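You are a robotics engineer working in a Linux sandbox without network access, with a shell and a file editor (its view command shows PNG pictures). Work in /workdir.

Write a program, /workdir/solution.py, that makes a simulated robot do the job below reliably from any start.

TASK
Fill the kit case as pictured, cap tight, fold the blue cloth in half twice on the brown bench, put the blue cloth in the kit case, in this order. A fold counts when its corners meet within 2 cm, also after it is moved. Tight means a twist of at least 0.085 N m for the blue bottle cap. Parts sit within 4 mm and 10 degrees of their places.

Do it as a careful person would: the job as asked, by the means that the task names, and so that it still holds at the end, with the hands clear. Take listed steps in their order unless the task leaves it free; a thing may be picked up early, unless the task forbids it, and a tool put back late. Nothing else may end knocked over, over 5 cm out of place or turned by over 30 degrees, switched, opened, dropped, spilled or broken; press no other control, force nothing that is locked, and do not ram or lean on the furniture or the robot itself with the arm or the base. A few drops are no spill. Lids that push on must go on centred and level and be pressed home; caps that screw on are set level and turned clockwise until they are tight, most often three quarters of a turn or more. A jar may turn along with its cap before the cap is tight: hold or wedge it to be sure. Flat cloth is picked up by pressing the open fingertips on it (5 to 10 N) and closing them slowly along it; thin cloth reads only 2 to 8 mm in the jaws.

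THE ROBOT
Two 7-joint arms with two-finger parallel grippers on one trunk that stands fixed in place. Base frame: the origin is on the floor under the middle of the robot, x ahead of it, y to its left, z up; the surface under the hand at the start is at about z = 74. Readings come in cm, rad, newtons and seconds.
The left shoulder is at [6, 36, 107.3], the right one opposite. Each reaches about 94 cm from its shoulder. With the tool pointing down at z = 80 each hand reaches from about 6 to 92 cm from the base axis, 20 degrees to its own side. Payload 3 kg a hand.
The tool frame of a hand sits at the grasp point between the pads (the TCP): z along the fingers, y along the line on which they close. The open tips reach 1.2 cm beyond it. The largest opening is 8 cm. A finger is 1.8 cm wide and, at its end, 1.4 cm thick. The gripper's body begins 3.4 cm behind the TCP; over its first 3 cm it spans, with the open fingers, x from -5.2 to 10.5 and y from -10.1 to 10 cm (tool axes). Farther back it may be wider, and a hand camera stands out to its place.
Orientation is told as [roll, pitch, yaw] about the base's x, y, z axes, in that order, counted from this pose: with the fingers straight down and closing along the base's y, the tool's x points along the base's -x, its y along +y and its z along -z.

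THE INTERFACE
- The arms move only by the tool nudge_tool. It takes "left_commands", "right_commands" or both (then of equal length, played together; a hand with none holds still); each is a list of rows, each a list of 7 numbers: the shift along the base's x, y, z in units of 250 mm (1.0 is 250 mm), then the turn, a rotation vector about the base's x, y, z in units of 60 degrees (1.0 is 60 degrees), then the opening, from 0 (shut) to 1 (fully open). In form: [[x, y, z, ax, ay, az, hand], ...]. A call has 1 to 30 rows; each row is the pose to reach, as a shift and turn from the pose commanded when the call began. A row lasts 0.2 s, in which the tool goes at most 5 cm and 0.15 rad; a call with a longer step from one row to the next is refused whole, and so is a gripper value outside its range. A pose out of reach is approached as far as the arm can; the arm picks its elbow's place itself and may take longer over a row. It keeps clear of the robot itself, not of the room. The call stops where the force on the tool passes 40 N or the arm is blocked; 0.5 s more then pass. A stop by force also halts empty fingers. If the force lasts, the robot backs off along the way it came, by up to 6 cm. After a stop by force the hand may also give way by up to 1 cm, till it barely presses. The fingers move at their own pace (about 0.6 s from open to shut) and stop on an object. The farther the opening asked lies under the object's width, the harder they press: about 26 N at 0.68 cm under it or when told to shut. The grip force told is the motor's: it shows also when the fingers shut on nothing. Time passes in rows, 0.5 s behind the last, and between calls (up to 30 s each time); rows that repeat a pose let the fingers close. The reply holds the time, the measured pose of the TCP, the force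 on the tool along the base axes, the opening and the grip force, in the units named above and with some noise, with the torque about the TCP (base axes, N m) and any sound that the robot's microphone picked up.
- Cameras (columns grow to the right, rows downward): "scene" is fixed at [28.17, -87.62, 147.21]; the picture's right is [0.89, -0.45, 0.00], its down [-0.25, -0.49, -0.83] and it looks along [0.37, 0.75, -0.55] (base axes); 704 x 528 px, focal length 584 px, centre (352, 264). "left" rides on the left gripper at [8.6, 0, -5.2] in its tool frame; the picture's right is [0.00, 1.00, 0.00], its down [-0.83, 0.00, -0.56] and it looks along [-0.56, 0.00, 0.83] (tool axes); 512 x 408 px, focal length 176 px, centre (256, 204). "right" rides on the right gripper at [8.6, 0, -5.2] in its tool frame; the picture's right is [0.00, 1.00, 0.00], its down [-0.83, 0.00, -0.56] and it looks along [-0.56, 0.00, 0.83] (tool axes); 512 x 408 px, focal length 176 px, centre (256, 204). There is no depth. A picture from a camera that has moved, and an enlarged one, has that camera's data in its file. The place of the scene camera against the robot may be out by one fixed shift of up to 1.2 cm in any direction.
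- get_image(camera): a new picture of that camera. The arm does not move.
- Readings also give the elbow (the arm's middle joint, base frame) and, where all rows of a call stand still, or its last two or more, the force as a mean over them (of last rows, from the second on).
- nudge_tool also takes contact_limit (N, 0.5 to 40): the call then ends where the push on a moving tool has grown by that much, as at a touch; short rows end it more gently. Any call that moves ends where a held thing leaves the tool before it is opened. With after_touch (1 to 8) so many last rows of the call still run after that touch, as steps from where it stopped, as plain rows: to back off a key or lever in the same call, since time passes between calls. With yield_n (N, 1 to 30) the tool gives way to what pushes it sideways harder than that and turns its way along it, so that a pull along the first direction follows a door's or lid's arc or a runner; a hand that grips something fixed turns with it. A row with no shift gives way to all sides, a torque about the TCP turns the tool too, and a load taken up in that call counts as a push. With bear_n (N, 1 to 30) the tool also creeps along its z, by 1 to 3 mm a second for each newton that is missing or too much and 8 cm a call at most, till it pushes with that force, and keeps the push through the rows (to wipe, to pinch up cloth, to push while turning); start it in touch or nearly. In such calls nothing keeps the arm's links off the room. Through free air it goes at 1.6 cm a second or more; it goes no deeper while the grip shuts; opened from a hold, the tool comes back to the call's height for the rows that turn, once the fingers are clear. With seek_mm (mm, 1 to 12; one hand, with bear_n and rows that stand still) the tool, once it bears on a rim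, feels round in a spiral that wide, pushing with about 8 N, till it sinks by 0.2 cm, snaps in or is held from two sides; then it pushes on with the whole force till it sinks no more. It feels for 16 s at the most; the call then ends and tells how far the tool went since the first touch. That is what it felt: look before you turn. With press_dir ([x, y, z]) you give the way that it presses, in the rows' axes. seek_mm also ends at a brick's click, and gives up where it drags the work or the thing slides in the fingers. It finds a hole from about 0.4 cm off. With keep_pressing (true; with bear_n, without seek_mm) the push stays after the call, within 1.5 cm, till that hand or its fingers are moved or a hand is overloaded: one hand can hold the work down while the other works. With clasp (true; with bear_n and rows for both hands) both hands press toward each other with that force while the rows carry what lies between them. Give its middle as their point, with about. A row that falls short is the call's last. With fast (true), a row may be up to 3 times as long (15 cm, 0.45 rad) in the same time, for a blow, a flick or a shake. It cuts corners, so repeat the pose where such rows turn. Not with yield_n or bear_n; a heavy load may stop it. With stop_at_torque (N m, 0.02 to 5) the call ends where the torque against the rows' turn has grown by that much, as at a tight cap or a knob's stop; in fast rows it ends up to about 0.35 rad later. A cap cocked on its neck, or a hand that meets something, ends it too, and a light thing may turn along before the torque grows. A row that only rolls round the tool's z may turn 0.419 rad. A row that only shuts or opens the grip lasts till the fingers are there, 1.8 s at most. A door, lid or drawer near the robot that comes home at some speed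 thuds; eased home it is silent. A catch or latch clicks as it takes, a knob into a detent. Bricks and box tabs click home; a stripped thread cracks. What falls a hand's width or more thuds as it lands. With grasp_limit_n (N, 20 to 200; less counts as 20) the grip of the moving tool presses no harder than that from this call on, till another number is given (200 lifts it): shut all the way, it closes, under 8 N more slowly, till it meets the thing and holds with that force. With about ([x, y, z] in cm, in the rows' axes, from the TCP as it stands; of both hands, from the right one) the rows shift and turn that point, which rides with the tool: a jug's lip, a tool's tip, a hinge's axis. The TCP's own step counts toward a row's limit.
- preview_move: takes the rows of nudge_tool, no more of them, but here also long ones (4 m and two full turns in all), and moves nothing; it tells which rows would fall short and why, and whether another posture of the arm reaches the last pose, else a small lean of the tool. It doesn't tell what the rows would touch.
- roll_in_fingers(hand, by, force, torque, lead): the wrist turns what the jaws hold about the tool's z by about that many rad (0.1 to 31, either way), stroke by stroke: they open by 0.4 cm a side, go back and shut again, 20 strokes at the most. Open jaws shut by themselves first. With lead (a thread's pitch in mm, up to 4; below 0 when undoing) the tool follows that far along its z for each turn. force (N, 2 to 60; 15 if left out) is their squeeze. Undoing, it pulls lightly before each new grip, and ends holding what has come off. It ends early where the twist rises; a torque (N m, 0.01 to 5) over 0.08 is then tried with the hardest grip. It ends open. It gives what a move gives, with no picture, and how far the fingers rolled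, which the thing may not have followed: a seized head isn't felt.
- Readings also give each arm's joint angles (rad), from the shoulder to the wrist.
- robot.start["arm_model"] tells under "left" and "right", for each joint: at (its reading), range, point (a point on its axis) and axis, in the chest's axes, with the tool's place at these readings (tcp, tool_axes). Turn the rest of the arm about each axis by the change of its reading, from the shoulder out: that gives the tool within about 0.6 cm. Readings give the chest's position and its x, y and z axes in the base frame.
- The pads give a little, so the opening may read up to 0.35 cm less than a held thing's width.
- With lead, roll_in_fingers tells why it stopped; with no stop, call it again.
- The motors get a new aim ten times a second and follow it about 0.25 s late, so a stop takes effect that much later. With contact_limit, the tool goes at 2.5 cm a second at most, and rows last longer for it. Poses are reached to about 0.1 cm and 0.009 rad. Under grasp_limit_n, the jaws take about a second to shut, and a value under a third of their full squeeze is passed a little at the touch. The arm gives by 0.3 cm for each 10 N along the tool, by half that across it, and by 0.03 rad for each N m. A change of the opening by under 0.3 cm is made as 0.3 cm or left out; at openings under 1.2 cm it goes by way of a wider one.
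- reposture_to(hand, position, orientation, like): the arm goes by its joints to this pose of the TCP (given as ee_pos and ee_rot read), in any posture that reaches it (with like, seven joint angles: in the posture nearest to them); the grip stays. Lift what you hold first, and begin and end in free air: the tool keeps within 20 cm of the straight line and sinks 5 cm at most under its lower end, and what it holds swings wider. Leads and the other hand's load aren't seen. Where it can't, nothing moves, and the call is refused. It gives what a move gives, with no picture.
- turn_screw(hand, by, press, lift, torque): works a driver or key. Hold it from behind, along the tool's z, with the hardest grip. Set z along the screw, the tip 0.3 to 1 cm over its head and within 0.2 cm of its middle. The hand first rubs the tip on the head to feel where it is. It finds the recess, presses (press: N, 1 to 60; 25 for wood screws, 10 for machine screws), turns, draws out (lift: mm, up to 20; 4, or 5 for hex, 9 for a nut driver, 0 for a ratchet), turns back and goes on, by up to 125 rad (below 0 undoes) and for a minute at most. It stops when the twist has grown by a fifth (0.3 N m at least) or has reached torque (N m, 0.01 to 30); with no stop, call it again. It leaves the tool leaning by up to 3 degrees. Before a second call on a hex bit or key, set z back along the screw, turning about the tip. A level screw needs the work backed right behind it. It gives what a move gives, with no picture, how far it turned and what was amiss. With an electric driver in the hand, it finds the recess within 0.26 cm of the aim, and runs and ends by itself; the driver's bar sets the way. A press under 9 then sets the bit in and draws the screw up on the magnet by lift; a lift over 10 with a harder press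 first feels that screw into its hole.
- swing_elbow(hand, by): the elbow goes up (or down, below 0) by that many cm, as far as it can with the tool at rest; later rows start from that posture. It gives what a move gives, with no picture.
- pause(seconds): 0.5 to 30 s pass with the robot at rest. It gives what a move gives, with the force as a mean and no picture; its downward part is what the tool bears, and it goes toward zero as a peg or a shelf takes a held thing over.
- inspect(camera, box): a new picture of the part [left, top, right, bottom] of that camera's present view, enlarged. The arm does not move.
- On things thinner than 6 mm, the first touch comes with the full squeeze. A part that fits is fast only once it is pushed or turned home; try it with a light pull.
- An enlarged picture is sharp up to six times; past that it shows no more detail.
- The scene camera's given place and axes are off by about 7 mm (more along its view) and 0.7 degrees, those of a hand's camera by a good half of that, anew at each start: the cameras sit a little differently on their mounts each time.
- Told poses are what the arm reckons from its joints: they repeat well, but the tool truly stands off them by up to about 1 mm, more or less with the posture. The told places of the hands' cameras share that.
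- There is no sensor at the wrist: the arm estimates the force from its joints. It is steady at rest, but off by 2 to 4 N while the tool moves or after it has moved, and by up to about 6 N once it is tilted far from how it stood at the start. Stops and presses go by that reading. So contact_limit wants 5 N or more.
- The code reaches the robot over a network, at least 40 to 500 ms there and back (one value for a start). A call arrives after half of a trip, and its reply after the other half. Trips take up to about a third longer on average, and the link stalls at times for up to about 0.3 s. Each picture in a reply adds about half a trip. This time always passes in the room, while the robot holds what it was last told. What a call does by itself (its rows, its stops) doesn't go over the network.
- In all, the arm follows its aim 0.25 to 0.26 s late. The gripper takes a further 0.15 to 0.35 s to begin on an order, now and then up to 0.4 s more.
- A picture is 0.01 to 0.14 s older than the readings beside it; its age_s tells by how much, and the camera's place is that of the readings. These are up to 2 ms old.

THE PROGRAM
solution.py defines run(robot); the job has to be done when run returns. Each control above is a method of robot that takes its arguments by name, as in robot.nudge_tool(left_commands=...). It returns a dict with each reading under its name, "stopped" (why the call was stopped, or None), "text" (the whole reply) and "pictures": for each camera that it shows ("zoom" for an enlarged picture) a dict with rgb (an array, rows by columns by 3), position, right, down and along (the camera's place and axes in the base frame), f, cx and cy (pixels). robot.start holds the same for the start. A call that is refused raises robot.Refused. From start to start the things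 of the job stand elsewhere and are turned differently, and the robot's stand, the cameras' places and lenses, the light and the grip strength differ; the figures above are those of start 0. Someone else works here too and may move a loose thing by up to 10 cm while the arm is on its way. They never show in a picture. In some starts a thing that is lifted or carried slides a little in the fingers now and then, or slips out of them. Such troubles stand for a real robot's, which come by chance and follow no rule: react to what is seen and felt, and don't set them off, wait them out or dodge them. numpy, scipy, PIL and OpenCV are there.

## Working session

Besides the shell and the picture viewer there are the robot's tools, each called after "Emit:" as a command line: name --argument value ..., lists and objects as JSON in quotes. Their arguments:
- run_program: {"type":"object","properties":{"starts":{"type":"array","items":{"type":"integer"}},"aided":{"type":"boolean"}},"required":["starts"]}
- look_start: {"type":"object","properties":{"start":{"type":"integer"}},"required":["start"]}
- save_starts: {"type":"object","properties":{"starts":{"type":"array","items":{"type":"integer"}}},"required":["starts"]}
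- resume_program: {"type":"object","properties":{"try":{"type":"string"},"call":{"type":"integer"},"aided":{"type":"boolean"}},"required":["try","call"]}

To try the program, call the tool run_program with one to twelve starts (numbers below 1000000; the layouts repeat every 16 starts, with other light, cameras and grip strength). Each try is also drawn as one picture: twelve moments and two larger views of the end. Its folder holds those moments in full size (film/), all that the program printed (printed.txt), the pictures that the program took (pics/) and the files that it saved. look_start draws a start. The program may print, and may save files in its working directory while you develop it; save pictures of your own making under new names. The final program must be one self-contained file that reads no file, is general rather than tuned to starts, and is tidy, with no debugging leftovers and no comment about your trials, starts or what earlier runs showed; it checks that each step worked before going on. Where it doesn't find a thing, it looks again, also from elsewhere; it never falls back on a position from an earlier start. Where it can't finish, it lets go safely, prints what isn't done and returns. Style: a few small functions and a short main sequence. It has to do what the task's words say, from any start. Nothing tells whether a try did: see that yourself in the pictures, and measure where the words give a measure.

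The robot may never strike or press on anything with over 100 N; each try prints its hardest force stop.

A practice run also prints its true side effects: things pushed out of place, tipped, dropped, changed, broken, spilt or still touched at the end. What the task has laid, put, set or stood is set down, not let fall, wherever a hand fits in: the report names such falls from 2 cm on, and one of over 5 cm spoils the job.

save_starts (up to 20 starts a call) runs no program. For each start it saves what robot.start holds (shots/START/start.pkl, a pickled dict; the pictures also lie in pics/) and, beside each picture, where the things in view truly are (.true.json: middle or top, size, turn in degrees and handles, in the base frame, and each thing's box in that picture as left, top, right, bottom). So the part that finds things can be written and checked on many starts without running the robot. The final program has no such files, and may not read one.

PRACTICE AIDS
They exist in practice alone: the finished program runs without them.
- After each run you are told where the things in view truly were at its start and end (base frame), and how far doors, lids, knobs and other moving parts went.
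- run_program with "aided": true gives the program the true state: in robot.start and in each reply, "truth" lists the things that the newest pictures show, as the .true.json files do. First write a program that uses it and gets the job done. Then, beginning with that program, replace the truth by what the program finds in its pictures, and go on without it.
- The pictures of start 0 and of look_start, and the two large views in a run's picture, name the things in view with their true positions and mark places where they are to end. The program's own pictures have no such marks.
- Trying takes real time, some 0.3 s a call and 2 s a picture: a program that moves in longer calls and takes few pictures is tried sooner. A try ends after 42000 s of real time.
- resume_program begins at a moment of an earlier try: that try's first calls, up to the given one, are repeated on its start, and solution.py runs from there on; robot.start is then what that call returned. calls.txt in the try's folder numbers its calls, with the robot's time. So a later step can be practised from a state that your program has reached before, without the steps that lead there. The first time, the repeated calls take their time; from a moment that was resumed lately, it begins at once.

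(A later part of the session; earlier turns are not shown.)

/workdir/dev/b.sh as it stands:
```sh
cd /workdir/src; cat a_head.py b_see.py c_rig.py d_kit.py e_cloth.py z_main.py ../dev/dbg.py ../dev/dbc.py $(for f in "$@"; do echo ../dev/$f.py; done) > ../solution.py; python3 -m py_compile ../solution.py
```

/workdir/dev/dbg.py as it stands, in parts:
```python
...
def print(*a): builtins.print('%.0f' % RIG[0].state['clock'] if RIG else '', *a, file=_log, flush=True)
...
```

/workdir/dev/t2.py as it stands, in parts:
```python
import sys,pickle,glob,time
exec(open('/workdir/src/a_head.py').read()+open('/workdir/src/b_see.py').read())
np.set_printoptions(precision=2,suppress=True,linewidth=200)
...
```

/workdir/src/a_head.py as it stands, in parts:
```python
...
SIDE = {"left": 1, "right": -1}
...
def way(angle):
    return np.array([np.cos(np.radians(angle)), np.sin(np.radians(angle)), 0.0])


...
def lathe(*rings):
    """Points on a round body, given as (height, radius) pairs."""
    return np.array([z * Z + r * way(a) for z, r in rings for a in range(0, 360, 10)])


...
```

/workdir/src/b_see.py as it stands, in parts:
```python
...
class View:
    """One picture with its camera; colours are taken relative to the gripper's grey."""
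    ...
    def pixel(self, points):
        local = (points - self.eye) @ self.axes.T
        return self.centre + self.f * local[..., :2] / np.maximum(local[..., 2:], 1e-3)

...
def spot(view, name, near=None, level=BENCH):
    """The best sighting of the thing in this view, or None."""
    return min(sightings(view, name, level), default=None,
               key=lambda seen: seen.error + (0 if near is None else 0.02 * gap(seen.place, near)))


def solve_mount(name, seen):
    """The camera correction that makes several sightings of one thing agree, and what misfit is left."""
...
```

Emit:
run_program --starts '[3,6,7,8,9,11,13,19]' --aided true

```text
start 3: the program ran to its end; ended at 1086 s after 607 calls; force stops 1, the hardest at 40 N; side effects: none; picture: runs/051_start3/film.png
truly, at the start (base frame, cm): silver dip bottle middle [39.7, 26.0, 77.6], turned 147.0 degrees; red polish pot middle [69.7, 16.2, 76.2], turned 85.0 degrees; round brush middle [51.9, 34.2, 79.2], turned 119.0 degrees; blue bottle cap middle [64.9, 40.7, 74.8], turned 70.0 degrees; white pot lid middle [40.7, 39.1, 74.5], turned 68.0 degrees; blue cloth middle [57.2, 5.3, 74.0], its own corners [[40.7, 20.2, 74.1], [42.4, -10.1, 74.1], [72.7, -9.0, 74.1], [71.1, 21.2, 74.1]], 100% lying open; brown bench top [64.0, 3.0, 74.0], turned -90.0 degrees; kit case top [46.0, -27.0, 74.4], turned -90.0 degrees; brush block middle [51.9, 34.2, 75.2], turned -61.0 degrees; kit case middle [49.0, -27.0, 75.5], turned -90.0 degrees
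truly, at the end (base frame, cm): silver dip bottle middle [59.8, -22.5, 78.0], turned 111.0 degrees; red polish pot middle [59.5, -29.3, 76.5], turned 132.0 degrees; round brush middle [59.2, -35.9, 79.1], turned 145.0 degrees; blue bottle cap middle [59.8, -22.5, 81.0], turned -171.0 degrees; white pot lid middle [59.5, -29.3, 78.5], turned 113.0 degrees; blue cloth middle [46.1, -28.4, 75.1], its own corners [[38.3, -20.9, 74.5], [38.9, -21.3, 75.7], [39.7, -22.5, 75.2], [39.6, -21.1, 74.5]], 24% lying open; brown bench top [64.0, 3.0, 74.0], turned -90.0 degrees; kit case top [46.1, -28.3, 74.4], turned -92.0 degrees; kit case middle [49.1, -28.4, 75.5], turned -92.0 degrees; brush block middle [51.9, 34.2, 75.2], turned -61.0 degrees; care kit leaflet middle [83.7, -9.0, 87.3], turned -94.0 degrees

start 6: the program ran to its end; ended at 791 s after 396 calls; force stops 1, the hardest at 40 N; side effects: none; picture: runs/051_start6/film.png
truly, at the start (base frame, cm): silver dip bottle middle [42.4, 17.3, 77.6], turned 95.0 degrees; red polish pot middle [47.6, 25.9, 76.1], turned 19.0 degrees; round brush middle [65.8, 28.8, 79.2], turned 113.0 degrees; blue bottle cap middle [33.7, 19.5, 74.8], turned 112.0 degrees; white pot lid middle [74.7, 17.6, 74.5], turned -156.0 degrees; blue cloth middle [42.4, -1.1, 74.0], its own corners [[26.3, 14.2, 74.1], [27.2, -16.0, 74.1], [57.5, -15.8, 74.1], [56.7, 14.5, 74.1]], 100% lying open; brown bench top [59.0, -2.0, 74.0], turned -90.0 degrees; kit case top [41.0, -32.0, 74.4], turned -90.0 degrees; brush block middle [65.8, 28.8, 75.2], turned -67.0 degrees; kit case middle [44.0, -32.0, 75.5], turned -90.0 degrees; care kit leaflet middle [77.3, -9.7, 87.3], turned -85.0 degrees
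truly, at the end (base frame, cm): silver dip bottle middle [54.6, -25.5, 78.0], turned 32.0 degrees; red polish pot middle [54.4, -32.4, 76.5], turned 48.0 degrees; round brush middle [54.4, -39.1, 79.1], turned 135.0 degrees; blue bottle cap middle [54.6, -25.5, 81.0], turned -131.0 degrees; white pot lid middle [54.4, -32.4, 78.5], turned -37.0 degrees; blue cloth middle [39.2, -2.0, 74.2], its own corners [[32.0, 13.4, 74.1], [31.9, -16.4, 74.2], [32.3, -17.1, 74.1], [32.4, 13.2, 74.1]], 52% lying open; brown bench top [59.0, -2.0, 74.0], turned -90.0 degrees; kit case top [41.0, -31.9, 74.4], turned -90.0 degrees; kit case middle [44.0, -32.0, 75.5], turned -90.0 degrees; care kit leaflet middle [77.6, -9.5, 87.3], turned -86.0 degrees

start 7: the program ran to its end; ended at 526 s after 274 calls; force stops 0; side effects: none; picture: runs/051_start7/film.png
truly, at the start (base frame, cm): silver dip bottle middle [37.9, 48.3, 77.6], turned 138.0 degrees; red polish pot middle [33.7, 35.4, 76.1], turned 39.0 degrees; round brush middle [59.0, 23.6, 79.2], turned 81.0 degrees; blue bottle cap middle [48.4, 21.5, 74.8], turned -63.0 degrees; white pot lid middle [31.5, 24.7, 74.5], turned -101.0 degrees; blue cloth middle [36.0, 3.5, 74.0], its own corners [[19.8, 18.6, 74.1], [20.9, -11.6, 74.1], [51.3, -11.0, 74.1], [50.1, 19.2, 74.1]], 100% lying open; brown bench top [54.0, 3.0, 74.0], turned -90.0 degrees; kit case top [36.0, -27.0, 74.4], turned -90.0 degrees; care kit leaflet middle [76.8, -5.4, 87.3], turned -91.0 degrees; brush block middle [59.0, 23.6, 75.2], turned -99.0 degrees; kit case middle [39.0, -27.0, 75.5], turned -90.0 degrees
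truly, at the end (base frame, cm): silver dip bottle middle [49.7, -20.6, 78.0], turned -141.0 degrees; red polish pot middle [49.4, -27.5, 76.5], turned 67.0 degrees; round brush middle [49.5, -34.0, 79.1], turned 105.0 degrees; blue bottle cap middle [49.7, -20.6, 81.0], turned -160.0 degrees; white pot lid middle [49.4, -27.5, 78.5], turned -69.0 degrees; blue cloth middle [36.3, -26.6, 75.3], its own corners [[28.8, -19.6, 74.5], [29.7, -19.3, 75.4], [29.8, -20.8, 75.3], [29.7, -19.7, 74.5]], 22% lying open; brown bench top [54.0, 3.0, 74.0], turned -90.0 degrees; kit case top [36.1, -27.0, 74.4], turned -90.0 degrees; kit case middle [39.1, -27.0, 75.5], turned -90.0 degrees; care kit leaflet middle [76.8, -5.4, 87.3], turned -91.0 degrees

start 8: the program ran to its end; ended at 497 s after 258 calls; force stops 0; side effects: none; picture: runs/051_start8/film.png
truly, at the start (base frame, cm): silver dip bottle middle [47.5, 26.4, 77.6], turned -97.0 degrees; red polish pot middle [53.3, 19.0, 76.1], turned 121.0 degrees; round brush middle [74.3, 18.1, 79.2], turned 71.0 degrees; blue bottle cap middle [42.1, 16.7, 74.8], turned 82.0 degrees; white pot lid middle [69.8, 35.3, 74.5], turned 95.0 degrees; blue cloth middle [56.9, -2.9, 74.0], its own corners [[41.0, 12.6, 74.1], [41.5, -17.7, 74.1], [71.9, -17.8, 74.1], [71.4, 12.5, 74.1]], 100% lying open; brown bench top [69.0, -2.0, 74.0], turned -90.0 degrees; kit case top [51.0, -32.0, 74.4], turned -90.0 degrees; kit case middle [54.0, -32.0, 75.5], turned -90.0 degrees; brush block middle [74.3, 18.1, 75.2], turned -109.0 degrees; care kit leaflet middle [87.7, -13.6, 87.3], turned -102.0 degrees
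truly, at the end (base frame, cm): silver dip bottle middle [64.4, -25.6, 78.0], turned -176.0 degrees; red polish pot middle [64.5, -32.4, 76.5], turned 150.0 degrees; round brush middle [64.4, -38.9, 79.1], turned 105.0 degrees; blue bottle cap middle [64.4, -25.6, 81.0], turned -146.0 degrees; white pot lid middle [64.5, -32.4, 78.5], turned 125.0 degrees; blue cloth middle [51.2, -32.1, 75.3], its own corners [[44.0, -24.9, 74.6], [44.7, -24.9, 75.2], [44.6, -26.2, 75.3], [44.0, -24.9, 74.5]], 23% lying open; brown bench top [69.0, -2.0, 74.0], turned -90.0 degrees; kit case top [51.0, -31.9, 74.4], turned -90.0 degrees; kit case middle [54.0, -31.9, 75.5], turned -90.0 degrees; care kit leaflet middle [87.7, -13.6, 87.3], turned -102.0 degrees

start 9: the program ran to its end; ended at 367 s after 171 calls; force stops 0; side effects: none; picture: runs/051_start9/film.png
truly, at the start (base frame, cm): silver dip bottle middle [47.3, 23.5, 77.6], turned 160.0 degrees; red polish pot middle [38.3, 24.6, 76.1], turned -163.0 degrees; round brush middle [71.7, 18.7, 79.2], turned 104.0 degrees; blue bottle cap middle [56.7, 24.3, 74.8], turned -17.0 degrees; white pot lid middle [64.1, 21.4, 74.5], turned -71.0 degrees; blue cloth middle [57.1, -3.5, 74.0], its own corners [[39.9, 10.6, 74.1], [43.0, -19.5, 74.1], [73.3, -17.0, 74.1], [70.2, 13.1, 74.1]], 100% lying open; brown bench top [69.0, -2.0, 74.0], turned -90.0 degrees; kit case top [51.0, -32.0, 74.4], turned -90.0 degrees; brush block middle [71.7, 18.7, 75.2], turned -76.0 degrees; kit case middle [54.0, -32.0, 75.5], turned -90.0 degrees; care kit leaflet middle [88.0, 1.1, 87.3], turned -89.0 degrees
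truly, at the end (base frame, cm): silver dip bottle middle [64.5, -25.6, 78.0], turned 58.0 degrees; red polish pot middle [64.6, -32.6, 77.6], turned -162.0 degrees; round brush middle [71.7, 18.7, 79.2], turned 104.0 degrees; blue bottle cap middle [64.5, -25.6, 81.0], turned 15.0 degrees; white pot lid middle [64.1, 21.4, 74.5], turned -71.0 degrees; blue cloth middle [61.4, -11.5, 74.9], its own corners [[59.6, -20.3, 75.0], [46.7, -21.1, 74.3], [76.7, -17.5, 74.1], [60.9, 6.7, 74.1]], 54% lying open; brown bench top [69.0, -2.0, 74.0], turned -90.0 degrees; kit case top [51.1, -32.0, 74.4], turned -90.0 degrees; kit case middle [54.1, -32.0, 75.5], turned -90.0 degrees

start 11: the program ran to its end; ended at 449 s after 245 calls; force stops 0; side effects: none; picture: runs/051_start11/film.png
truly, at the start (base frame, cm): silver dip bottle middle [42.0, 29.3, 77.6], turned -95.0 degrees; red polish pot middle [34.4, 24.6, 76.1], turned -80.0 degrees; round brush middle [64.6, 17.7, 79.2], turned 72.0 degrees; blue bottle cap middle [47.8, 33.0, 74.8], turned 84.0 degrees; white pot lid middle [54.4, 28.5, 74.5], turned -67.0 degrees; blue cloth middle [46.6, -3.7, 74.0], its own corners [[29.9, 10.9, 74.1], [32.0, -19.3, 74.1], [62.3, -17.8, 74.1], [60.2, 12.4, 74.1]], 100% lying open; brown bench top [59.0, -2.0, 74.0], turned -90.0 degrees; kit case top [41.0, -32.0, 74.4], turned -90.0 degrees; care kit leaflet middle [78.2, -11.0, 87.3], turned -97.0 degrees; brush block middle [64.6, 17.7, 75.2], turned -108.0 degrees; kit case middle [44.0, -32.0, 75.5], turned -90.0 degrees
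truly, at the end (base frame, cm): silver dip bottle middle [54.5, -25.5, 78.0], turned -154.0 degrees; red polish pot middle [54.4, -32.5, 76.5], turned -50.0 degrees; round brush middle [54.4, -38.9, 79.1], turned 105.0 degrees; blue bottle cap middle [54.5, -25.5, 81.0], turned -97.0 degrees; white pot lid middle [54.4, -32.5, 78.5], turned -37.0 degrees; blue cloth middle [39.7, -1.8, 74.2], its own corners [[33.0, 13.6, 74.1], [32.2, -15.7, 74.1], [32.4, -16.9, 74.1], [32.7, 13.4, 74.1]], 53% lying open; brown bench top [59.0, -2.0, 74.0], turned -90.0 degrees; kit case top [41.0, -32.0, 74.4], turned -90.0 degrees; kit case middle [44.0, -32.0, 75.5], turned -90.0 degrees; care kit leaflet middle [78.2, -11.0, 87.3], turned -97.0 degrees; brush block middle [64.6, 17.7, 75.2], turned -108.0 degrees

start 13: the program ran to its end; ended at 481 s after 257 calls; force stops 0; side effects: none; picture: runs/051_start13/film.png
truly, at the start (base frame, cm): silver dip bottle middle [49.0, 33.3, 77.6], turned 43.0 degrees; red polish pot middle [53.9, 23.8, 76.1], turned -135.0 degrees; round brush middle [63.9, 19.2, 79.2], turned 95.0 degrees; blue bottle cap middle [47.2, 21.2, 74.8], turned 39.0 degrees; white pot lid middle [64.6, 34.8, 74.5], turned 169.0 degrees; blue cloth middle [57.0, -3.2, 74.0], its own corners [[39.2, 10.1, 74.1], [43.6, -19.8, 74.1], [73.7, -16.0, 74.1], [69.4, 13.9, 74.1]], 100% lying open; brown bench top [69.0, -2.0, 74.0], turned -90.0 degrees; kit case top [51.0, -32.0, 74.4], turned -90.0 degrees; kit case middle [54.0, -32.0, 75.5], turned -90.0 degrees; brush block middle [63.9, 19.2, 75.2], turned -85.0 degrees
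truly, at the end (base frame, cm): silver dip bottle middle [64.6, -25.6, 78.0], turned -23.0 degrees; red polish pot middle [64.6, -32.4, 76.5], turned -108.0 degrees; round brush middle [64.4, -39.0, 79.1], turned 128.0 degrees; blue bottle cap middle [64.6, -25.6, 81.0], turned -176.0 degrees; white pot lid middle [64.6, -32.4, 78.5], turned -161.0 degrees; blue cloth middle [52.4, 6.1, 74.9], its own corners [[54.3, 12.5, 75.1], [48.1, 12.5, 75.6], [52.0, -4.1, 74.1], [42.5, 7.8, 74.1]], 32% lying open; brown bench top [69.0, -2.0, 74.0], turned -90.0 degrees; kit case top [51.1, -32.0, 74.4], turned -90.0 degrees; brush block middle [63.9, 19.2, 75.2], turned -85.0 degrees; kit case middle [54.1, -32.0, 75.5], turned -90.0 degrees; care kit leaflet middle [88.5, 1.6, 87.3], turned -79.0 degrees

start 19: the program ran to its end; ended at 1006 s after 525 calls; force stops 1, the hardest at 43 N; side effects: none; picture: runs/051_start19/film.png
truly, at the start (base frame, cm): silver dip bottle middle [39.7, 26.0, 77.6], turned 147.0 degrees; red polish pot middle [69.7, 16.3, 76.2], turned 85.0 degrees; round brush middle [51.9, 34.3, 79.2], turned 119.0 degrees; blue bottle cap middle [64.9, 40.7, 74.8], turned 70.0 degrees; white pot lid middle [40.7, 39.2, 74.5], turned 68.0 degrees; blue cloth middle [57.2, 5.3, 74.0], its own corners [[40.7, 20.2, 74.1], [42.4, -10.0, 74.1], [72.7, -9.0, 74.1], [71.1, 21.2, 74.1]], 100% lying open; brown bench top [64.0, 3.0, 74.0], turned -90.0 degrees; kit case top [46.0, -27.0, 74.4], turned -90.0 degrees; kit case middle [49.0, -27.0, 75.5], turned -90.0 degrees; brush block middle [51.9, 34.3, 75.2], turned -61.0 degrees; care kit leaflet middle [83.7, -9.0, 87.3], turned -94.0 degrees
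truly, at the end (base frame, cm): silver dip bottle middle [59.4, -20.3, 78.0], turned 88.0 degrees; red polish pot middle [59.4, -27.2, 76.5], turned 114.0 degrees; round brush middle [59.3, -33.7, 79.1], turned 141.0 degrees; blue bottle cap middle [59.4, -20.3, 81.0], turned -168.0 degrees; white pot lid middle [59.4, -27.2, 78.5], turned 98.0 degrees; blue cloth middle [46.0, -26.1, 75.2], its own corners [[38.8, -18.5, 74.5], [40.0, -18.8, 75.5], [39.3, -20.2, 75.4], [39.8, -18.8, 74.5]], 23% lying open; brown bench top [64.0, 3.0, 74.0], turned -90.0 degrees; kit case top [45.9, -26.7, 74.4], turned -90.0 degrees; kit case middle [48.9, -26.7, 75.5], turned -90.0 degrees; brush block middle [51.9, 34.3, 75.2], turned -61.0 degrees; care kit leaflet middle [83.7, -9.0, 87.3], turned -94.0 degrees
```

```bash
cd /workdir && for s in 3 6 9 11 13 19; do echo == $s; grep -vE 'locate #[0-9]+ (left|right) [a-z]+ \[[- 0.]*0\.[01][0-9]* *[- ]0\.[01]*[0-9 ]*\] -?[0-9]+ $' runs/051_start$s/log.txt | cut -c1-170; done
```

```text
== 3
96   inhand [-1.69 -0.04  0.92] tilt 36
174   seat [82.65 82.63 82.57 82.61 82.63 82.54 82.47 82.54 82.52 82.4  82.46 81.87 82.43 82.09 81.67 80.99] [0.02 0.73 2.09]
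178   left bottle [59.7, -15.8, 77.5] tilt 50 yaw -179.0
184 Trying again: the bottle is not in its hole.
218 search #144 bottle [ 1.23 -2.52]
226 locate #148 right bottle [ 0.96 -2.53] -76.69115919062904 LYING 103
232 locate #152 right bottle [ 1.16 -2.39] -74.11129834062268 LYING 106
260   inhand [-2.3  -0.04  0.33] tilt 57
287   left bottle [38.9, -2.0, 75.7] tilt 90 yaw 38.0
296 locate #183 right bottle [ 2.22 -2.86] -52.00539589729442 LYING 128
307 locate #186 left bottle [ 2.19 -2.86] -51.99673163750026 LYING 128
376 STOP #219 stopped in row 11 (right hand): the held thing left the tool; the commanded pose is now the measured one
378 Trying again: the bottle is not in the fingers.
409 locate #233 right bottle [-0.   -0.05] 60 
429   inhand [ 0.03 -0.07  0.1 ] tilt 1
453   seat [81.28 81.29 80.97 81.15 78.91] [ 0.08 -0.03  0.15]
529   inhand [-0.08  0.01 -0.01] tilt 0
532   seat [82.19] [-0.03  0.03  0.01]
626 locate #346 right pot [-0.   -0.05] 60 
651   inhand [-0.01  0.02  0.03] tilt 0
654   seat [78.46] [ 0.02 -0.05  0.02]
692 STOP #381 stopped in row 3 (left hand): the force on the tool passed its limit at 40 N (the readings are from after the stop); the commanded
730   inhand [-0.14 -0.06 -0.12] tilt 0
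732   seat [79.48] [ 0.05 -0.03 -0.07]
732   #400 heard: snap
800   inhand [-0.1   0.04  0.03] tilt 1
880   aside [83.39 83.37 83.38 83.38 83.39 83.39 83.38 83.39 83.41 83.38 83.35 83.39 83.38 83.39 83.38 83.38 83.38] bottle [59.8, -22.5, 78.0] tilt 0 yaw 111.0 {'bottle':
892   inhand [-0.1  -0.02 -0.04] tilt 0
899 Trying again: the brush does not go home.
943   inhand [0.08 0.01 0.02] tilt 1
947   seat [80.99] [ 0.07 -0.05  0.02]
974   shut #560 right 0.19
989   shut #567 left 0.24
1007 f1err [-0.8  0.4  0. ] [-0.9  0.9  0.1]
1027   shut #584 left 0.51
1048 fold2 x -0.9 -0.6  0.5  y  0.5 -0.2 -0.6  z 0.0 1.4 1.3 top 3.1 [15.4 15.5] SP 2.2
1070   shut #601 right 0.32
1086 case  x -1.3 -0.7  0.1  y  0.2 -0.2 -1.4  z 0.0 1.2 0.7 top 4.4 [15.4 15.1] SP 2.2
== 6
98   inhand [ 0.06 -0.11  0.07] tilt 0
103   seat [78.89] [ 0.04 -0.16  0.06]
118 locate #52 right cap [ 0.   -0.07] 60 
143   inhand [-0.02 -0.03  0.05] tilt 0
242   aside [83.01 83.04 83.04 83.05 83.03 83.04 83.08 83.03 83.06 83.06 83.05 83.06 83.05 83.06 83.06 83.06 83.04] bottle [54.5, -25.6, 78.0] tilt 0 yaw 124.0 {'bottle':
255   inhand [ 0.    0.   -0.04] tilt 0
264 Trying again: the cap does not go home.
289 locate #155 right cap [-0.   -0.07] 45 
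316   inhand [-0.1   0.02 -0.06] tilt 1
320   seat [82.17] [ 0.07 -0.06  0.  ]
413   inhand [-0.06  0.02  0.02] tilt 0
417   seat [78.5] [ 0.05 -0.02  0.04]
462 STOP #227 stopped in row 5 (left hand): the force on the tool passed its limit at 40 N (the readings are from after the stop); the commanded
505   inhand [-0.13 -0.05 -0.02] tilt 0
508   seat [79.57] [0.05 0.06 0.01]
508   #245 heard: snap
592   inhand [-0.09 -0.06  0.02] tilt 0
683   seat [83.32 83.3  83.31 83.3  83.29 83.3  83.31 83.28 83.32 83.29 83.29 83.28 83.28 83.3  80.89] [ 0.26  0.11 -0.02]
716   shut #364 right 0.0
734   shut #372 right 0.24
752   shut #379 left 0.21
771 f1err [-0.4  0.2  0. ] [-0.4  0.7  0.1]
778   #390 left hand out of reach, approached as far as the arm can: row 12 (row 12: joint 1 at its end (1 is at the shoulder); short by 2.1 cm and 0.122 rad)
781   #392 left hand out of reach, approached as far as the arm can: row 1 (row 1: joint 1 at its end (1 is at the shoulder); short by 4.2 cm and 0.122 rad)
784   #393 left hand out of reach, approached as far as the arm can: row 1 (row 1: joint 1 at its end (1 is at the shoulder); short by 2.4 cm and 0.0 rad)
785   #394 left hand out of reach, approached as far as the arm can: row 10 (row 10: joint 1 at its end (1 is at the shoulder); short by 0.3 cm and 0.0 rad)
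788 Not done: the fingers cannot get at the cloth
== 9
86 locate #43 right bottle [0.   0.01] 45 
108   inhand [-0.04  0.01  0.02] tilt 0
113   seat [78.81] [0.04 0.03 0.02]
188   inhand [-0.01 -0.01  0.02] tilt 0
196   seat [83.01 82.14] [-0.03  0.04 -0.03]
246   tight False [ 64.86 -25.32  81.51]
266   tight False [ 64.68 -25.37  81.48]
318 Trying again: the pot is not in the fingers.
367 Not done: the pot is not in sight
== 11
51 search #32 brush [ 1.19 -0.06]
80   inhand [-0.08  0.01 -0.02] tilt 0
84   seat [78.78] [-0.01 -0.15 -0.04]
150   inhand [ 0.02 -0.05 -0.01] tilt 1
157   seat [82.96 82.09] [-0.01  0.03  0.01]
234   inhand [-0.02 -0.05 -0.04] tilt 0
238   seat [78.48] [ 0.04 -0.04 -0.01]
308   inhand [-0.05 -0.05  0.02] tilt 0
310   seat [79.61] [-0.03 -0.03  0.  ]
310   #168 heard: snap
356 locate #193 right brush [-0.    0.06] 60 
376   inhand [-0.02 -0.01 -0.03] tilt 0
379   seat [80.93] [ 0.04  0.07 -0.03]
404   shut #221 right 0.23
420   shut #228 left 0.23
435 f1err [0.3 0.2 0. ] [-0.2  1.2  0. ]
439   #239 left hand out of reach, approached as far as the arm can: row 12 (row 12: joint 1 at its end (1 is at the shoulder); short by 1.8 cm and 0.105 rad)
442   #241 left hand out of reach, approached as far as the arm can: row 1 (row 1: joint 1 at its end (1 is at the shoulder); short by 4.2 cm and 0.122 rad)
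444   #242 left hand out of reach, approached as far as the arm can: row 1 (row 1: joint 1 at its end (1 is at the shoulder); short by 3.2 cm and 0.0 rad)
445   #243 left hand out of reach, approached as far as the arm can: row 9 (row 9: joint 1 at its end (1 is at the shoulder); short by 0.3 cm and 0.0 rad)
447 Not done: the fingers cannot get at the cloth
== 13
107   inhand [ 0.    0.   -0.04] tilt 0
110   seat [78.8] [ 0.08  0.03 -0.02]
144   inhand [-0.03 -0.   -0.07] tilt 1
146   seat [82.12] [0.05 0.06 0.01]
263   inhand [0.07 0.01 0.03] tilt 0
267   seat [78.43] [-0.03 -0.01  0.  ]
318 locate #165 right lid [-0.   -0.08] 60 
340   inhand [0.02 0.02 0.  ] tilt 0
342   seat [79.63] [0.07 0.08 0.  ]
342   #179 heard: snap
409   inhand [-0.1  -0.02 -0.05] tilt 0
422   seat [83.3  83.29 80.89] [ 0.02 -0.21 -0.02]
448   shut #242 right 0.11
465   shut #249 left 0.23
475 Not done: the cloth is not in sight
== 19
110   inhand [-0.04  0.05  0.05] tilt 1
114   seat [78.92] [0.07 0.06 0.02]
197   inhand [0.02 0.06 0.  ] tilt 0
216   seat [83.08 83.08 83.07 82.2 ] [-0.06  0.05 -0.01]
267 STOP #126 stopped in row 2 (right hand): the force on the tool passed its limit at 43 N (the readings are from after the stop); the commande
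346   inhand [-0.04  0.05 -0.04] tilt 0
350   seat [78.48] [-0.05  0.05 -0.02]
434   inhand [-0.09  0.06 -0.04] tilt 0
437   seat [79.51] [ 0.07  0.09 -0.  ]
437   #199 heard: snap
511   inhand [-0.04 -0.01  0.02] tilt 0
608   aside [83.36 83.36 83.36 83.36 83.35 83.35 83.34 83.35 83.32 83.35 83.35 83.34 83.34 83.33 83.24 83.34 83.35] bottle [59.5, -20.4, 78.0] tilt 0 yaw 88.0 {'bottle': 
621   inhand [ 0.03  0.04 -0.  ] tilt 0
628 Trying again: the brush does not go home.
674   inhand [-0.02  0.05  0.04] tilt 0
763   aside [83.24 83.2  83.2  83.21 83.22 83.22 83.22 83.22 83.21 83.23 83.18 83.22 83.19 83.21 83.11 83.21 83.2 ] bottle [59.5, -20.4, 78.0] tilt 0 yaw 88.0 {'bottle': 
776   inhand [ 0.02  0.02 -0.06] tilt 1
783 Trying again: the brush does not go home.
829   inhand [ 0.04  0.02 -0.02] tilt 1
855   seat [83.24 83.32 83.31 83.33 80.93] [ 0.16  0.01 -0.01]
885   shut #478 right 0.22
902   shut #485 left 0.2
920 f1err [-0.2  0.2  0. ] [0.  0.6 0.2]
942   shut #502 left 0.32
965 fold2 x -0.2  3.0  0.6  y  0.6  0.1 -1.4  z 0.0 1.5 3.8 top 3.9 [15.6 15.7] SP 4.4
989   shut #519 right 0.36
1006 case  x -1.0  0.2 -0.5  y  0.3  0.0 -1.4  z 0.0 1.0 0.9 top 4.7 [15.2 15. ] SP 2.0
```

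View /workdir/runs/051_start9/film.png

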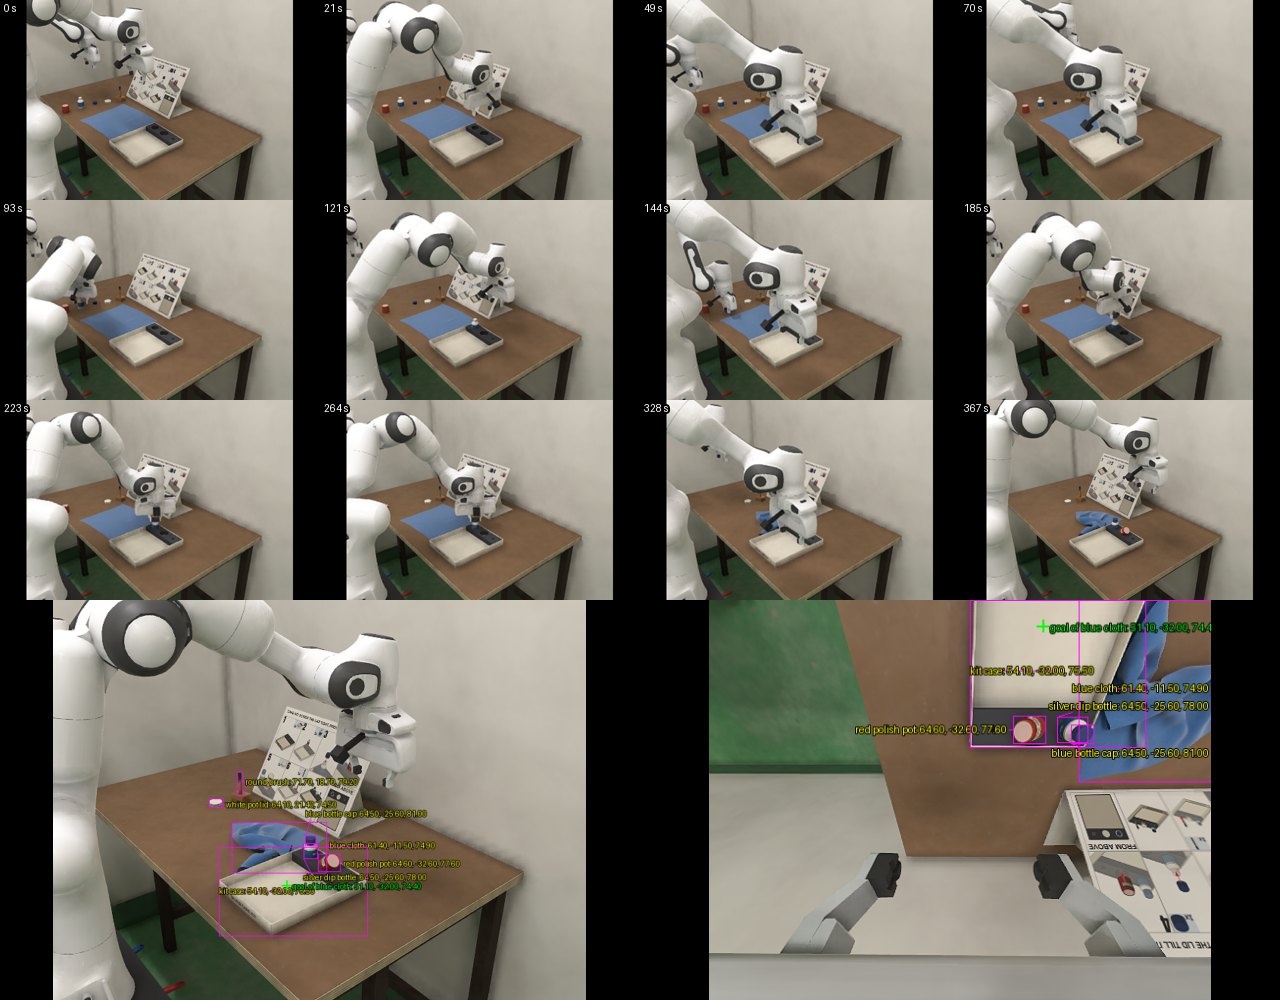

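```bash
cd /workdir && grep -n . runs/051_start9/log.txt | tail -8; sed -n 125,150p runs/051_start9/calls.txt | tr '\n' ';'; ls runs/051_start9/pics/*.png | tail -16 | xargs -n1 basename | tr '\n' ' '; cat dev/pp.py; ls runs/051_start9
```

```text
5:166 locate #82 right cap [0.01 0.03] 90 
6:188   inhand [-0.01 -0.01  0.02] tilt 0
7:196   seat [83.01 82.14] [-0.03  0.04 -0.03]
8:246   tight False [ 64.86 -25.32  81.51]
9:266   tight False [ 64.68 -25.37  81.48]
10:300 locate #141 right pot [-0.02 -0.05] 60 
11:318 Trying again: the pot is not in the fingers.
12:367 Not done: the pot is not in sight
125 265.6 s nudge_tool;126 266.5 s nudge_tool;127 268.8 s nudge_tool;128 274.9 s nudge_tool;129 275.9 s nudge_tool;130 276.9 s nudge_tool;131 277.9 s nudge_tool;132 279.3 s nudge_tool;133 286.0 s nudge_tool;134 287.2 s nudge_tool;135 288.4 s nudge_tool;136 289.4 s nudge_tool;137 291.6 s nudge_tool;138 293.4 s nudge_tool;139 293.8 s inspect;140 299.9 s nudge_tool;141 300.2 s inspect;142 302.5 s nudge_tool;143 306.8 s nudge_tool;144 307.8 s nudge_tool;145 309.7 s nudge_tool;146 316.5 s nudge_tool;147 318.3 s nudge_tool;148 319.7 s nudge_tool;149 320.9 s nudge_tool;150 324.7 s nudge_tool;082_zoom.png 100_zoom.png 104_zoom.png 117_zoom.png 171_zoom.png 173_zoom.png 186_zoom.png 188_zoom.png 190_zoom.png 192_zoom.png 194_zoom.png 197_zoom.png 200_zoom.png 202_zoom.png 204_zoom.png 207_zoom.png import sys,glob,cv2,numpy as np
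W=int(sys.argv[1]); cols=1600//W; ims=[]
for a in sys.argv[2:]:
    r,k=a.split(':')
    d=glob.glob(f'/workdir/runs/{r.replace("_","_start")}')[0]
    for i in k.split(','):
        if i[0]=='f': f=sorted(glob.glob(d+'/film/*.png')+glob.glob(d+'/film/*.jpg'))[int(i[1:])]
        else:
            calls=[l.split() for l in open(d+'/calls.txt')]; n=sum(1 for c in calls if int(c[0])<=int(i) and c[-1] in('inspect','get_image'))
            f=[f for f in sorted(glob.glob(d+'/pics/*.png'),key=lambda f:int(f.split('/')[-1].split('_')[0])) if '/000_' not in f][n-1]
        im=cv2.resize(cv2.imread(f),(W,W*4//5),interpolation=cv2.INTER_AREA); cv2.putText(im,r+':'+i,(3,14),0,.5,(0,255,255),1); ims.append(im)
cols=min(cols,len(ims))
while len(ims)%cols: ims.append(ims[0]*0)
cv2.imwrite('/workdir/tmp/a.png',np.vstack([np.hstack(ims[i:i+cols]) for i in range(0,len(ims),cols)]))
calls.txt
film
film.png
log.txt
pics
printed.txt
solution.py
```

```bash
cd /workdir && grep inspect runs/051_start9/calls.txt | tail -11 | tr '\n' ';'; python3 dev/pp.py 400 051_9:141,f9,f10,f11; python3 - <<'E'
import cv2,numpy as np
a=cv2.imread('/workdir/tmp/a.png')
ims=[cv2.resize(cv2.imread(f'/workdir/runs/051_start9/pics/{k}_zoom.png'),(400,320)) for k in (190,200,202,204)]
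cv2.imwrite('/workdir/tmp/a.png',np.vstack([a,np.hstack(ims)]))
E
```

```text
141 300.2 s inspect;152 328.6 s inspect;154 331.6 s inspect;156 335.4 s inspect;158 338.3 s inspect;160 342.6 s inspect;162 346.3 s inspect;165 356.6 s inspect;167 360.5 s inspect;169 363.5 s inspect;171 367.1 s inspect;
```

View /workdir/tmp/a.png

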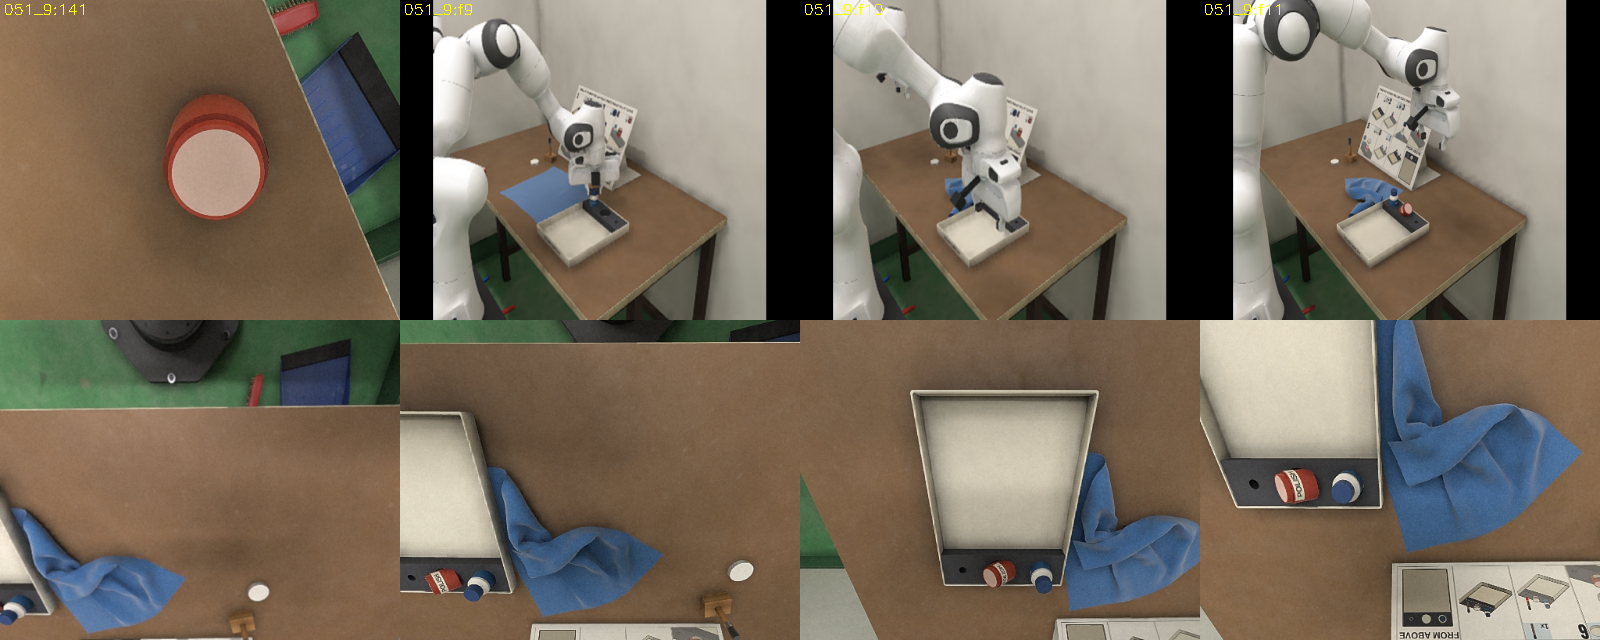

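```bash
cd /workdir && cat dev/ta.py | head -40; ls runs/051_start19/pics | head -12; cat runs/051_start19/pics/$(ls runs/051_start19/pics | grep zoom.json | head -1)
```

```text
import glob,re,collections,sys
A=collections.defaultdict(list)
for d in sorted(glob.glob('/workdir/runs/%s_*'%sys.argv[1])):
    L=open(d+'/log.txt').read().split('\n'); s=d.split('start')[1]; st=''
    for l in L:
        if 'STOP' in l: st+='!'+''.join(re.findall(r'at (\d+) N',l))
        m=re.search(r' ([AB] \(.*\)) (.*)',l)
        if m: A[m[1]].append(f'{s}{m[2]}{st}'.replace(' ',':')); st=''
for k in sorted(A): print(k,' '.join(A[k]))
000_left.json
000_left.png
000_right.json
000_right.png
000_scene.json
000_scene.png
004_zoom.json
004_zoom.png
006_zoom.json
006_zoom.png
009_zoom.json
009_zoom.png
{"position": [37.49, -31.93, 109.22], "right": [-0.0022, 1.0, 0.0002], "down": [0.8264, 0.0017, 0.5631], "along": [0.5631, 0.0014, -0.8264], "f": 281.2, "cx": 256.0, "cy": 326.4, "age_s": 0.047}
```

```bash
cd /workdir && cat > dev/off.py <<'E'
import glob,json,sys,os
_src=''.join(open('/workdir/src/'+f).read() for f in ('a_head.py','b_see.py','c_rig.py','d_kit.py','e_cloth.py'))
exec(_src)
np.set_printoptions(precision=2,suppress=True,linewidth=200)
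def load(f):
    p=json.load(open(f[:-4]+'.json')); p['rgb']=cv2.imread(f)[...,::-1]; p['file']=f; return p
def pics(d):
    d='/workdir/runs/'+d.replace('_','_start')
    calls=[l.split() for l in open(d+'/calls.txt')]; ns=[int(c[0]) for c in calls if c[-1] in('inspect','get_image')]
    fs=[f for f in sorted(glob.glob(d+'/pics/*.png'),key=lambda f:int(f.split('/')[-1].split('_')[0])) if '/000_' not in f]
    grey={h:np.median(cv2.imread(d+f'/pics/000_{h}.png')[...,::-1][-20:-4,150:360],(0,1)) for h in SIDE}
    return dict(zip(ns,fs)),grey
def mount_of(fs,grey):
    seen=[spot(View(load(f),grey['right'],np.zeros(6)),'foam') for f in list(fs.values())[1:6]]
    return solve_mount('foam',[s for s in seen if s])[0]
def sheet(ims,cols,W=400):
    ims=[cv2.resize(i,(W,W*4//5),interpolation=cv2.INTER_AREA) for i in ims]
    while len(ims)%cols: ims.append(ims[0]*0)
    cv2.imwrite('/workdir/tmp/a.png',np.vstack([np.hstack(ims[i:i+cols]) for i in range(0,len(ims),cols)]))
E
cat > dev/o1.py <<'E'
from off import *
ims=[]
for s in (3,6,19,13,8):
    fs,grey=pics(f'051_{s}'); m=mount_of(fs,grey); print(s,m)
    for n,f in fs.items():
        p=json.load(open(f[:-4]+'.json'))
        if abs(p['position'][2]-96.2)<.4 and p['right'][1]>.98 and p['position'][1]<-15:
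            v=View(load(f),grey['right'],m); r=spot(v,'foam'); print('  ',n,r.place,round(r.yaw,2),round(r.error,3)); last=(f,v,r)
    f,v,r=last; im=cv2.imread(f); K=3; im=cv2.resize(im,None,fx=K,fy=K,interpolation=cv2.INTER_CUBIC); im=cv2.convertScaleAbs(im,alpha=1.6)
    for q in r.outline: cv2.circle(im,tuple(np.int32(q*K)),2,(0,255,0),-1)
    for q in v.pixel(r.place-6.95*way(r.yaw+90)+lathe((2.8,.75))): cv2.circle(im,tuple(np.int32(q*K)),1,(0,255,255),-1)
    c=np.int32(r.outline.mean(0)*K); ims.append(im[c[1]-200:c[1]+160,c[0]-400:c[0]+400])
cv2.imwrite('/workdir/tmp/a.png',np.vstack([np.hstack([cv2.resize(i,(800,360)) for i in ims[k:k+2]]) for k in (0,2)]))
E
cd dev && python3 o1.py
```

```text
3 [-0.04  0.27  0.43 -0.39  0.    0.06]
   15 [ 59.33 -27.01  74.  ] -0.16 0.058
   126 [ 59.52 -28.72  74.  ] -2.28 0.088
   128 [ 59.52 -28.72  74.  ] -2.13 0.055
   271 [ 59.34 -28.9   74.  ] -2.29 0.087
   365 [ 59.37 -28.9   74.  ] -2.53 0.063
   551 [ 59.38 -28.97  74.  ] -2.57 0.066
6 [-0.05 -0.14 -0.26  0.03 -0.26 -0.12]
   15 [ 54.23 -31.98  74.  ] -0.73 0.174
   50 [ 54.25 -32.01  74.  ] -0.83 0.193
   212 [ 54.24 -32.12  74.  ] -1.01 0.179
   354 [ 54.3  -32.09  74.  ] -0.98 0.156
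19 [ 0.45 -0.17  0.08 -0.06  0.28 -0.03]
   15 [ 59.33 -26.84  74.  ] -0.56 0.2
   59 [ 59.33 -26.93  74.  ] -0.71 0.234
   164 [ 59.27 -26.8   74.  ] -0.81 0.19
   469 [ 59.24 -26.69  74.  ] -0.98 0.196
13 [-0.71  0.1  -0.11  0.1  -0.58  0.15]
   15 [ 64.36 -32.05  74.  ] 0.16 0.068
   69 [ 64.39 -32.01  74.  ] -0.0 0.106
   144 [ 64.42 -31.95  74.  ] -0.16 0.129
   233 [ 64.44 -32.16  74.  ] -0.11 0.093
8 [-0.27 -0.32  0.06  0.25 -0.21  0.15]
   15 [ 64.3  -31.96  74.  ] -0.06 0.117
   59 [ 64.35 -31.9   74.  ] -0.11 0.114
   114 [ 64.33 -31.93  74.  ] -0.18 0.096
   202 [ 64.36 -32.03  74.  ] -0.23 0.105
```

View /workdir/tmp/a.png

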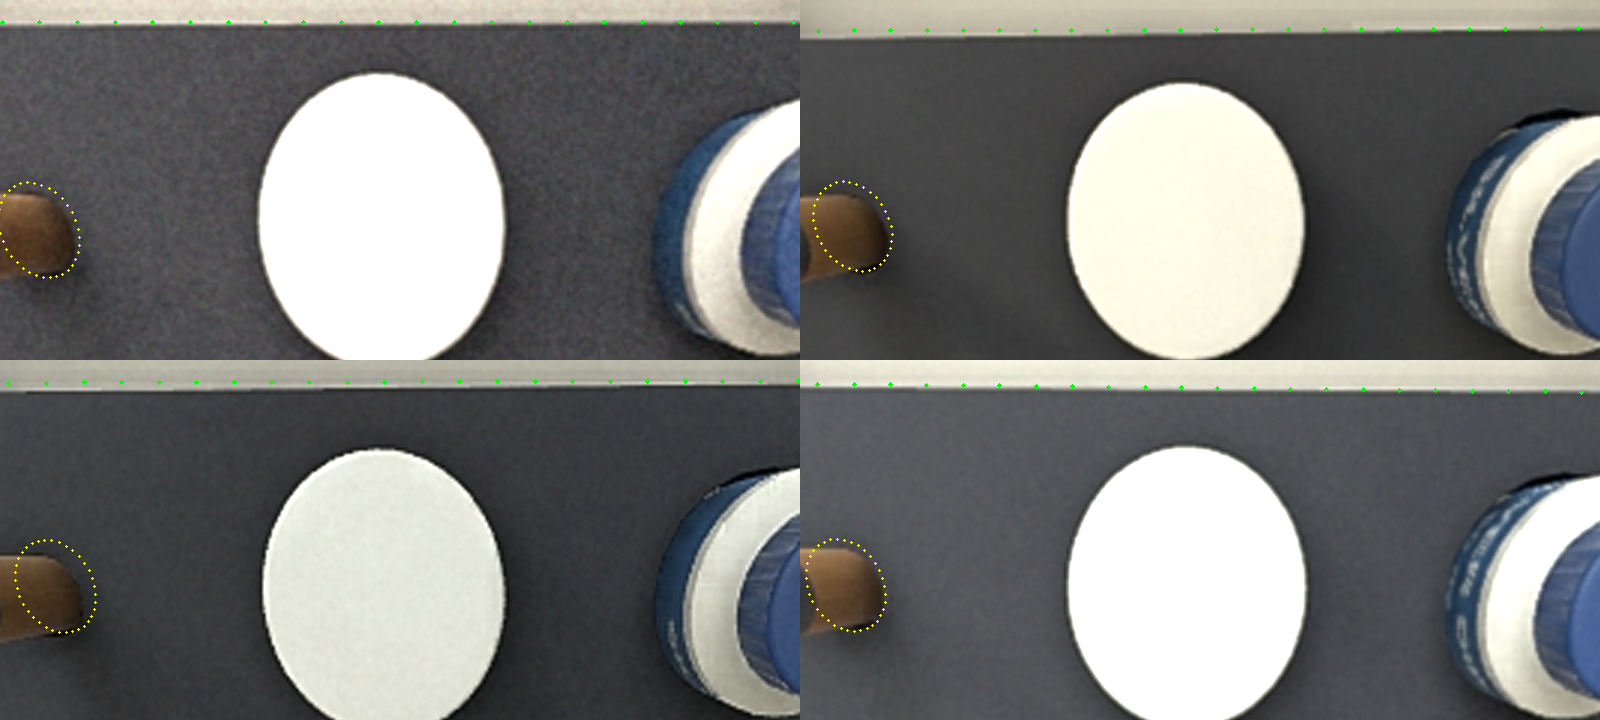

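```bash
cd /workdir && cat > dev/o1.py <<'E'
from off import *
ims=[]
for s in (6,19,3):
    fs,grey=pics(f'051_{s}'); m=mount_of(fs,grey); f=fs[15]
    v=View(load(f),grey['right'],m); r=spot(v,'foam')
    im=cv2.imread(f); K=2; im=cv2.resize(im,None,fx=K,fy=K,interpolation=cv2.INTER_CUBIC)
    mk=cv2.resize(np.uint8(v.masks['slate'])*255,None,fx=K,fy=K,interpolation=cv2.INTER_NEAREST); mk=np.dstack([mk]*3)
    for q in r.outline: cv2.circle(im,tuple(np.int32(q*K)),1,(0,255,0),-1)
    c=np.int32(r.outline.mean(0)*K); ims.append(np.hstack([i[c[1]-150:c[1]+150,c[0]-450:c[0]+450] for i in (im,mk)]))
cv2.imwrite('/workdir/tmp/a.png',np.vstack(ims))
E
cd dev && python3 o1.py
```

```text
(no output)
```

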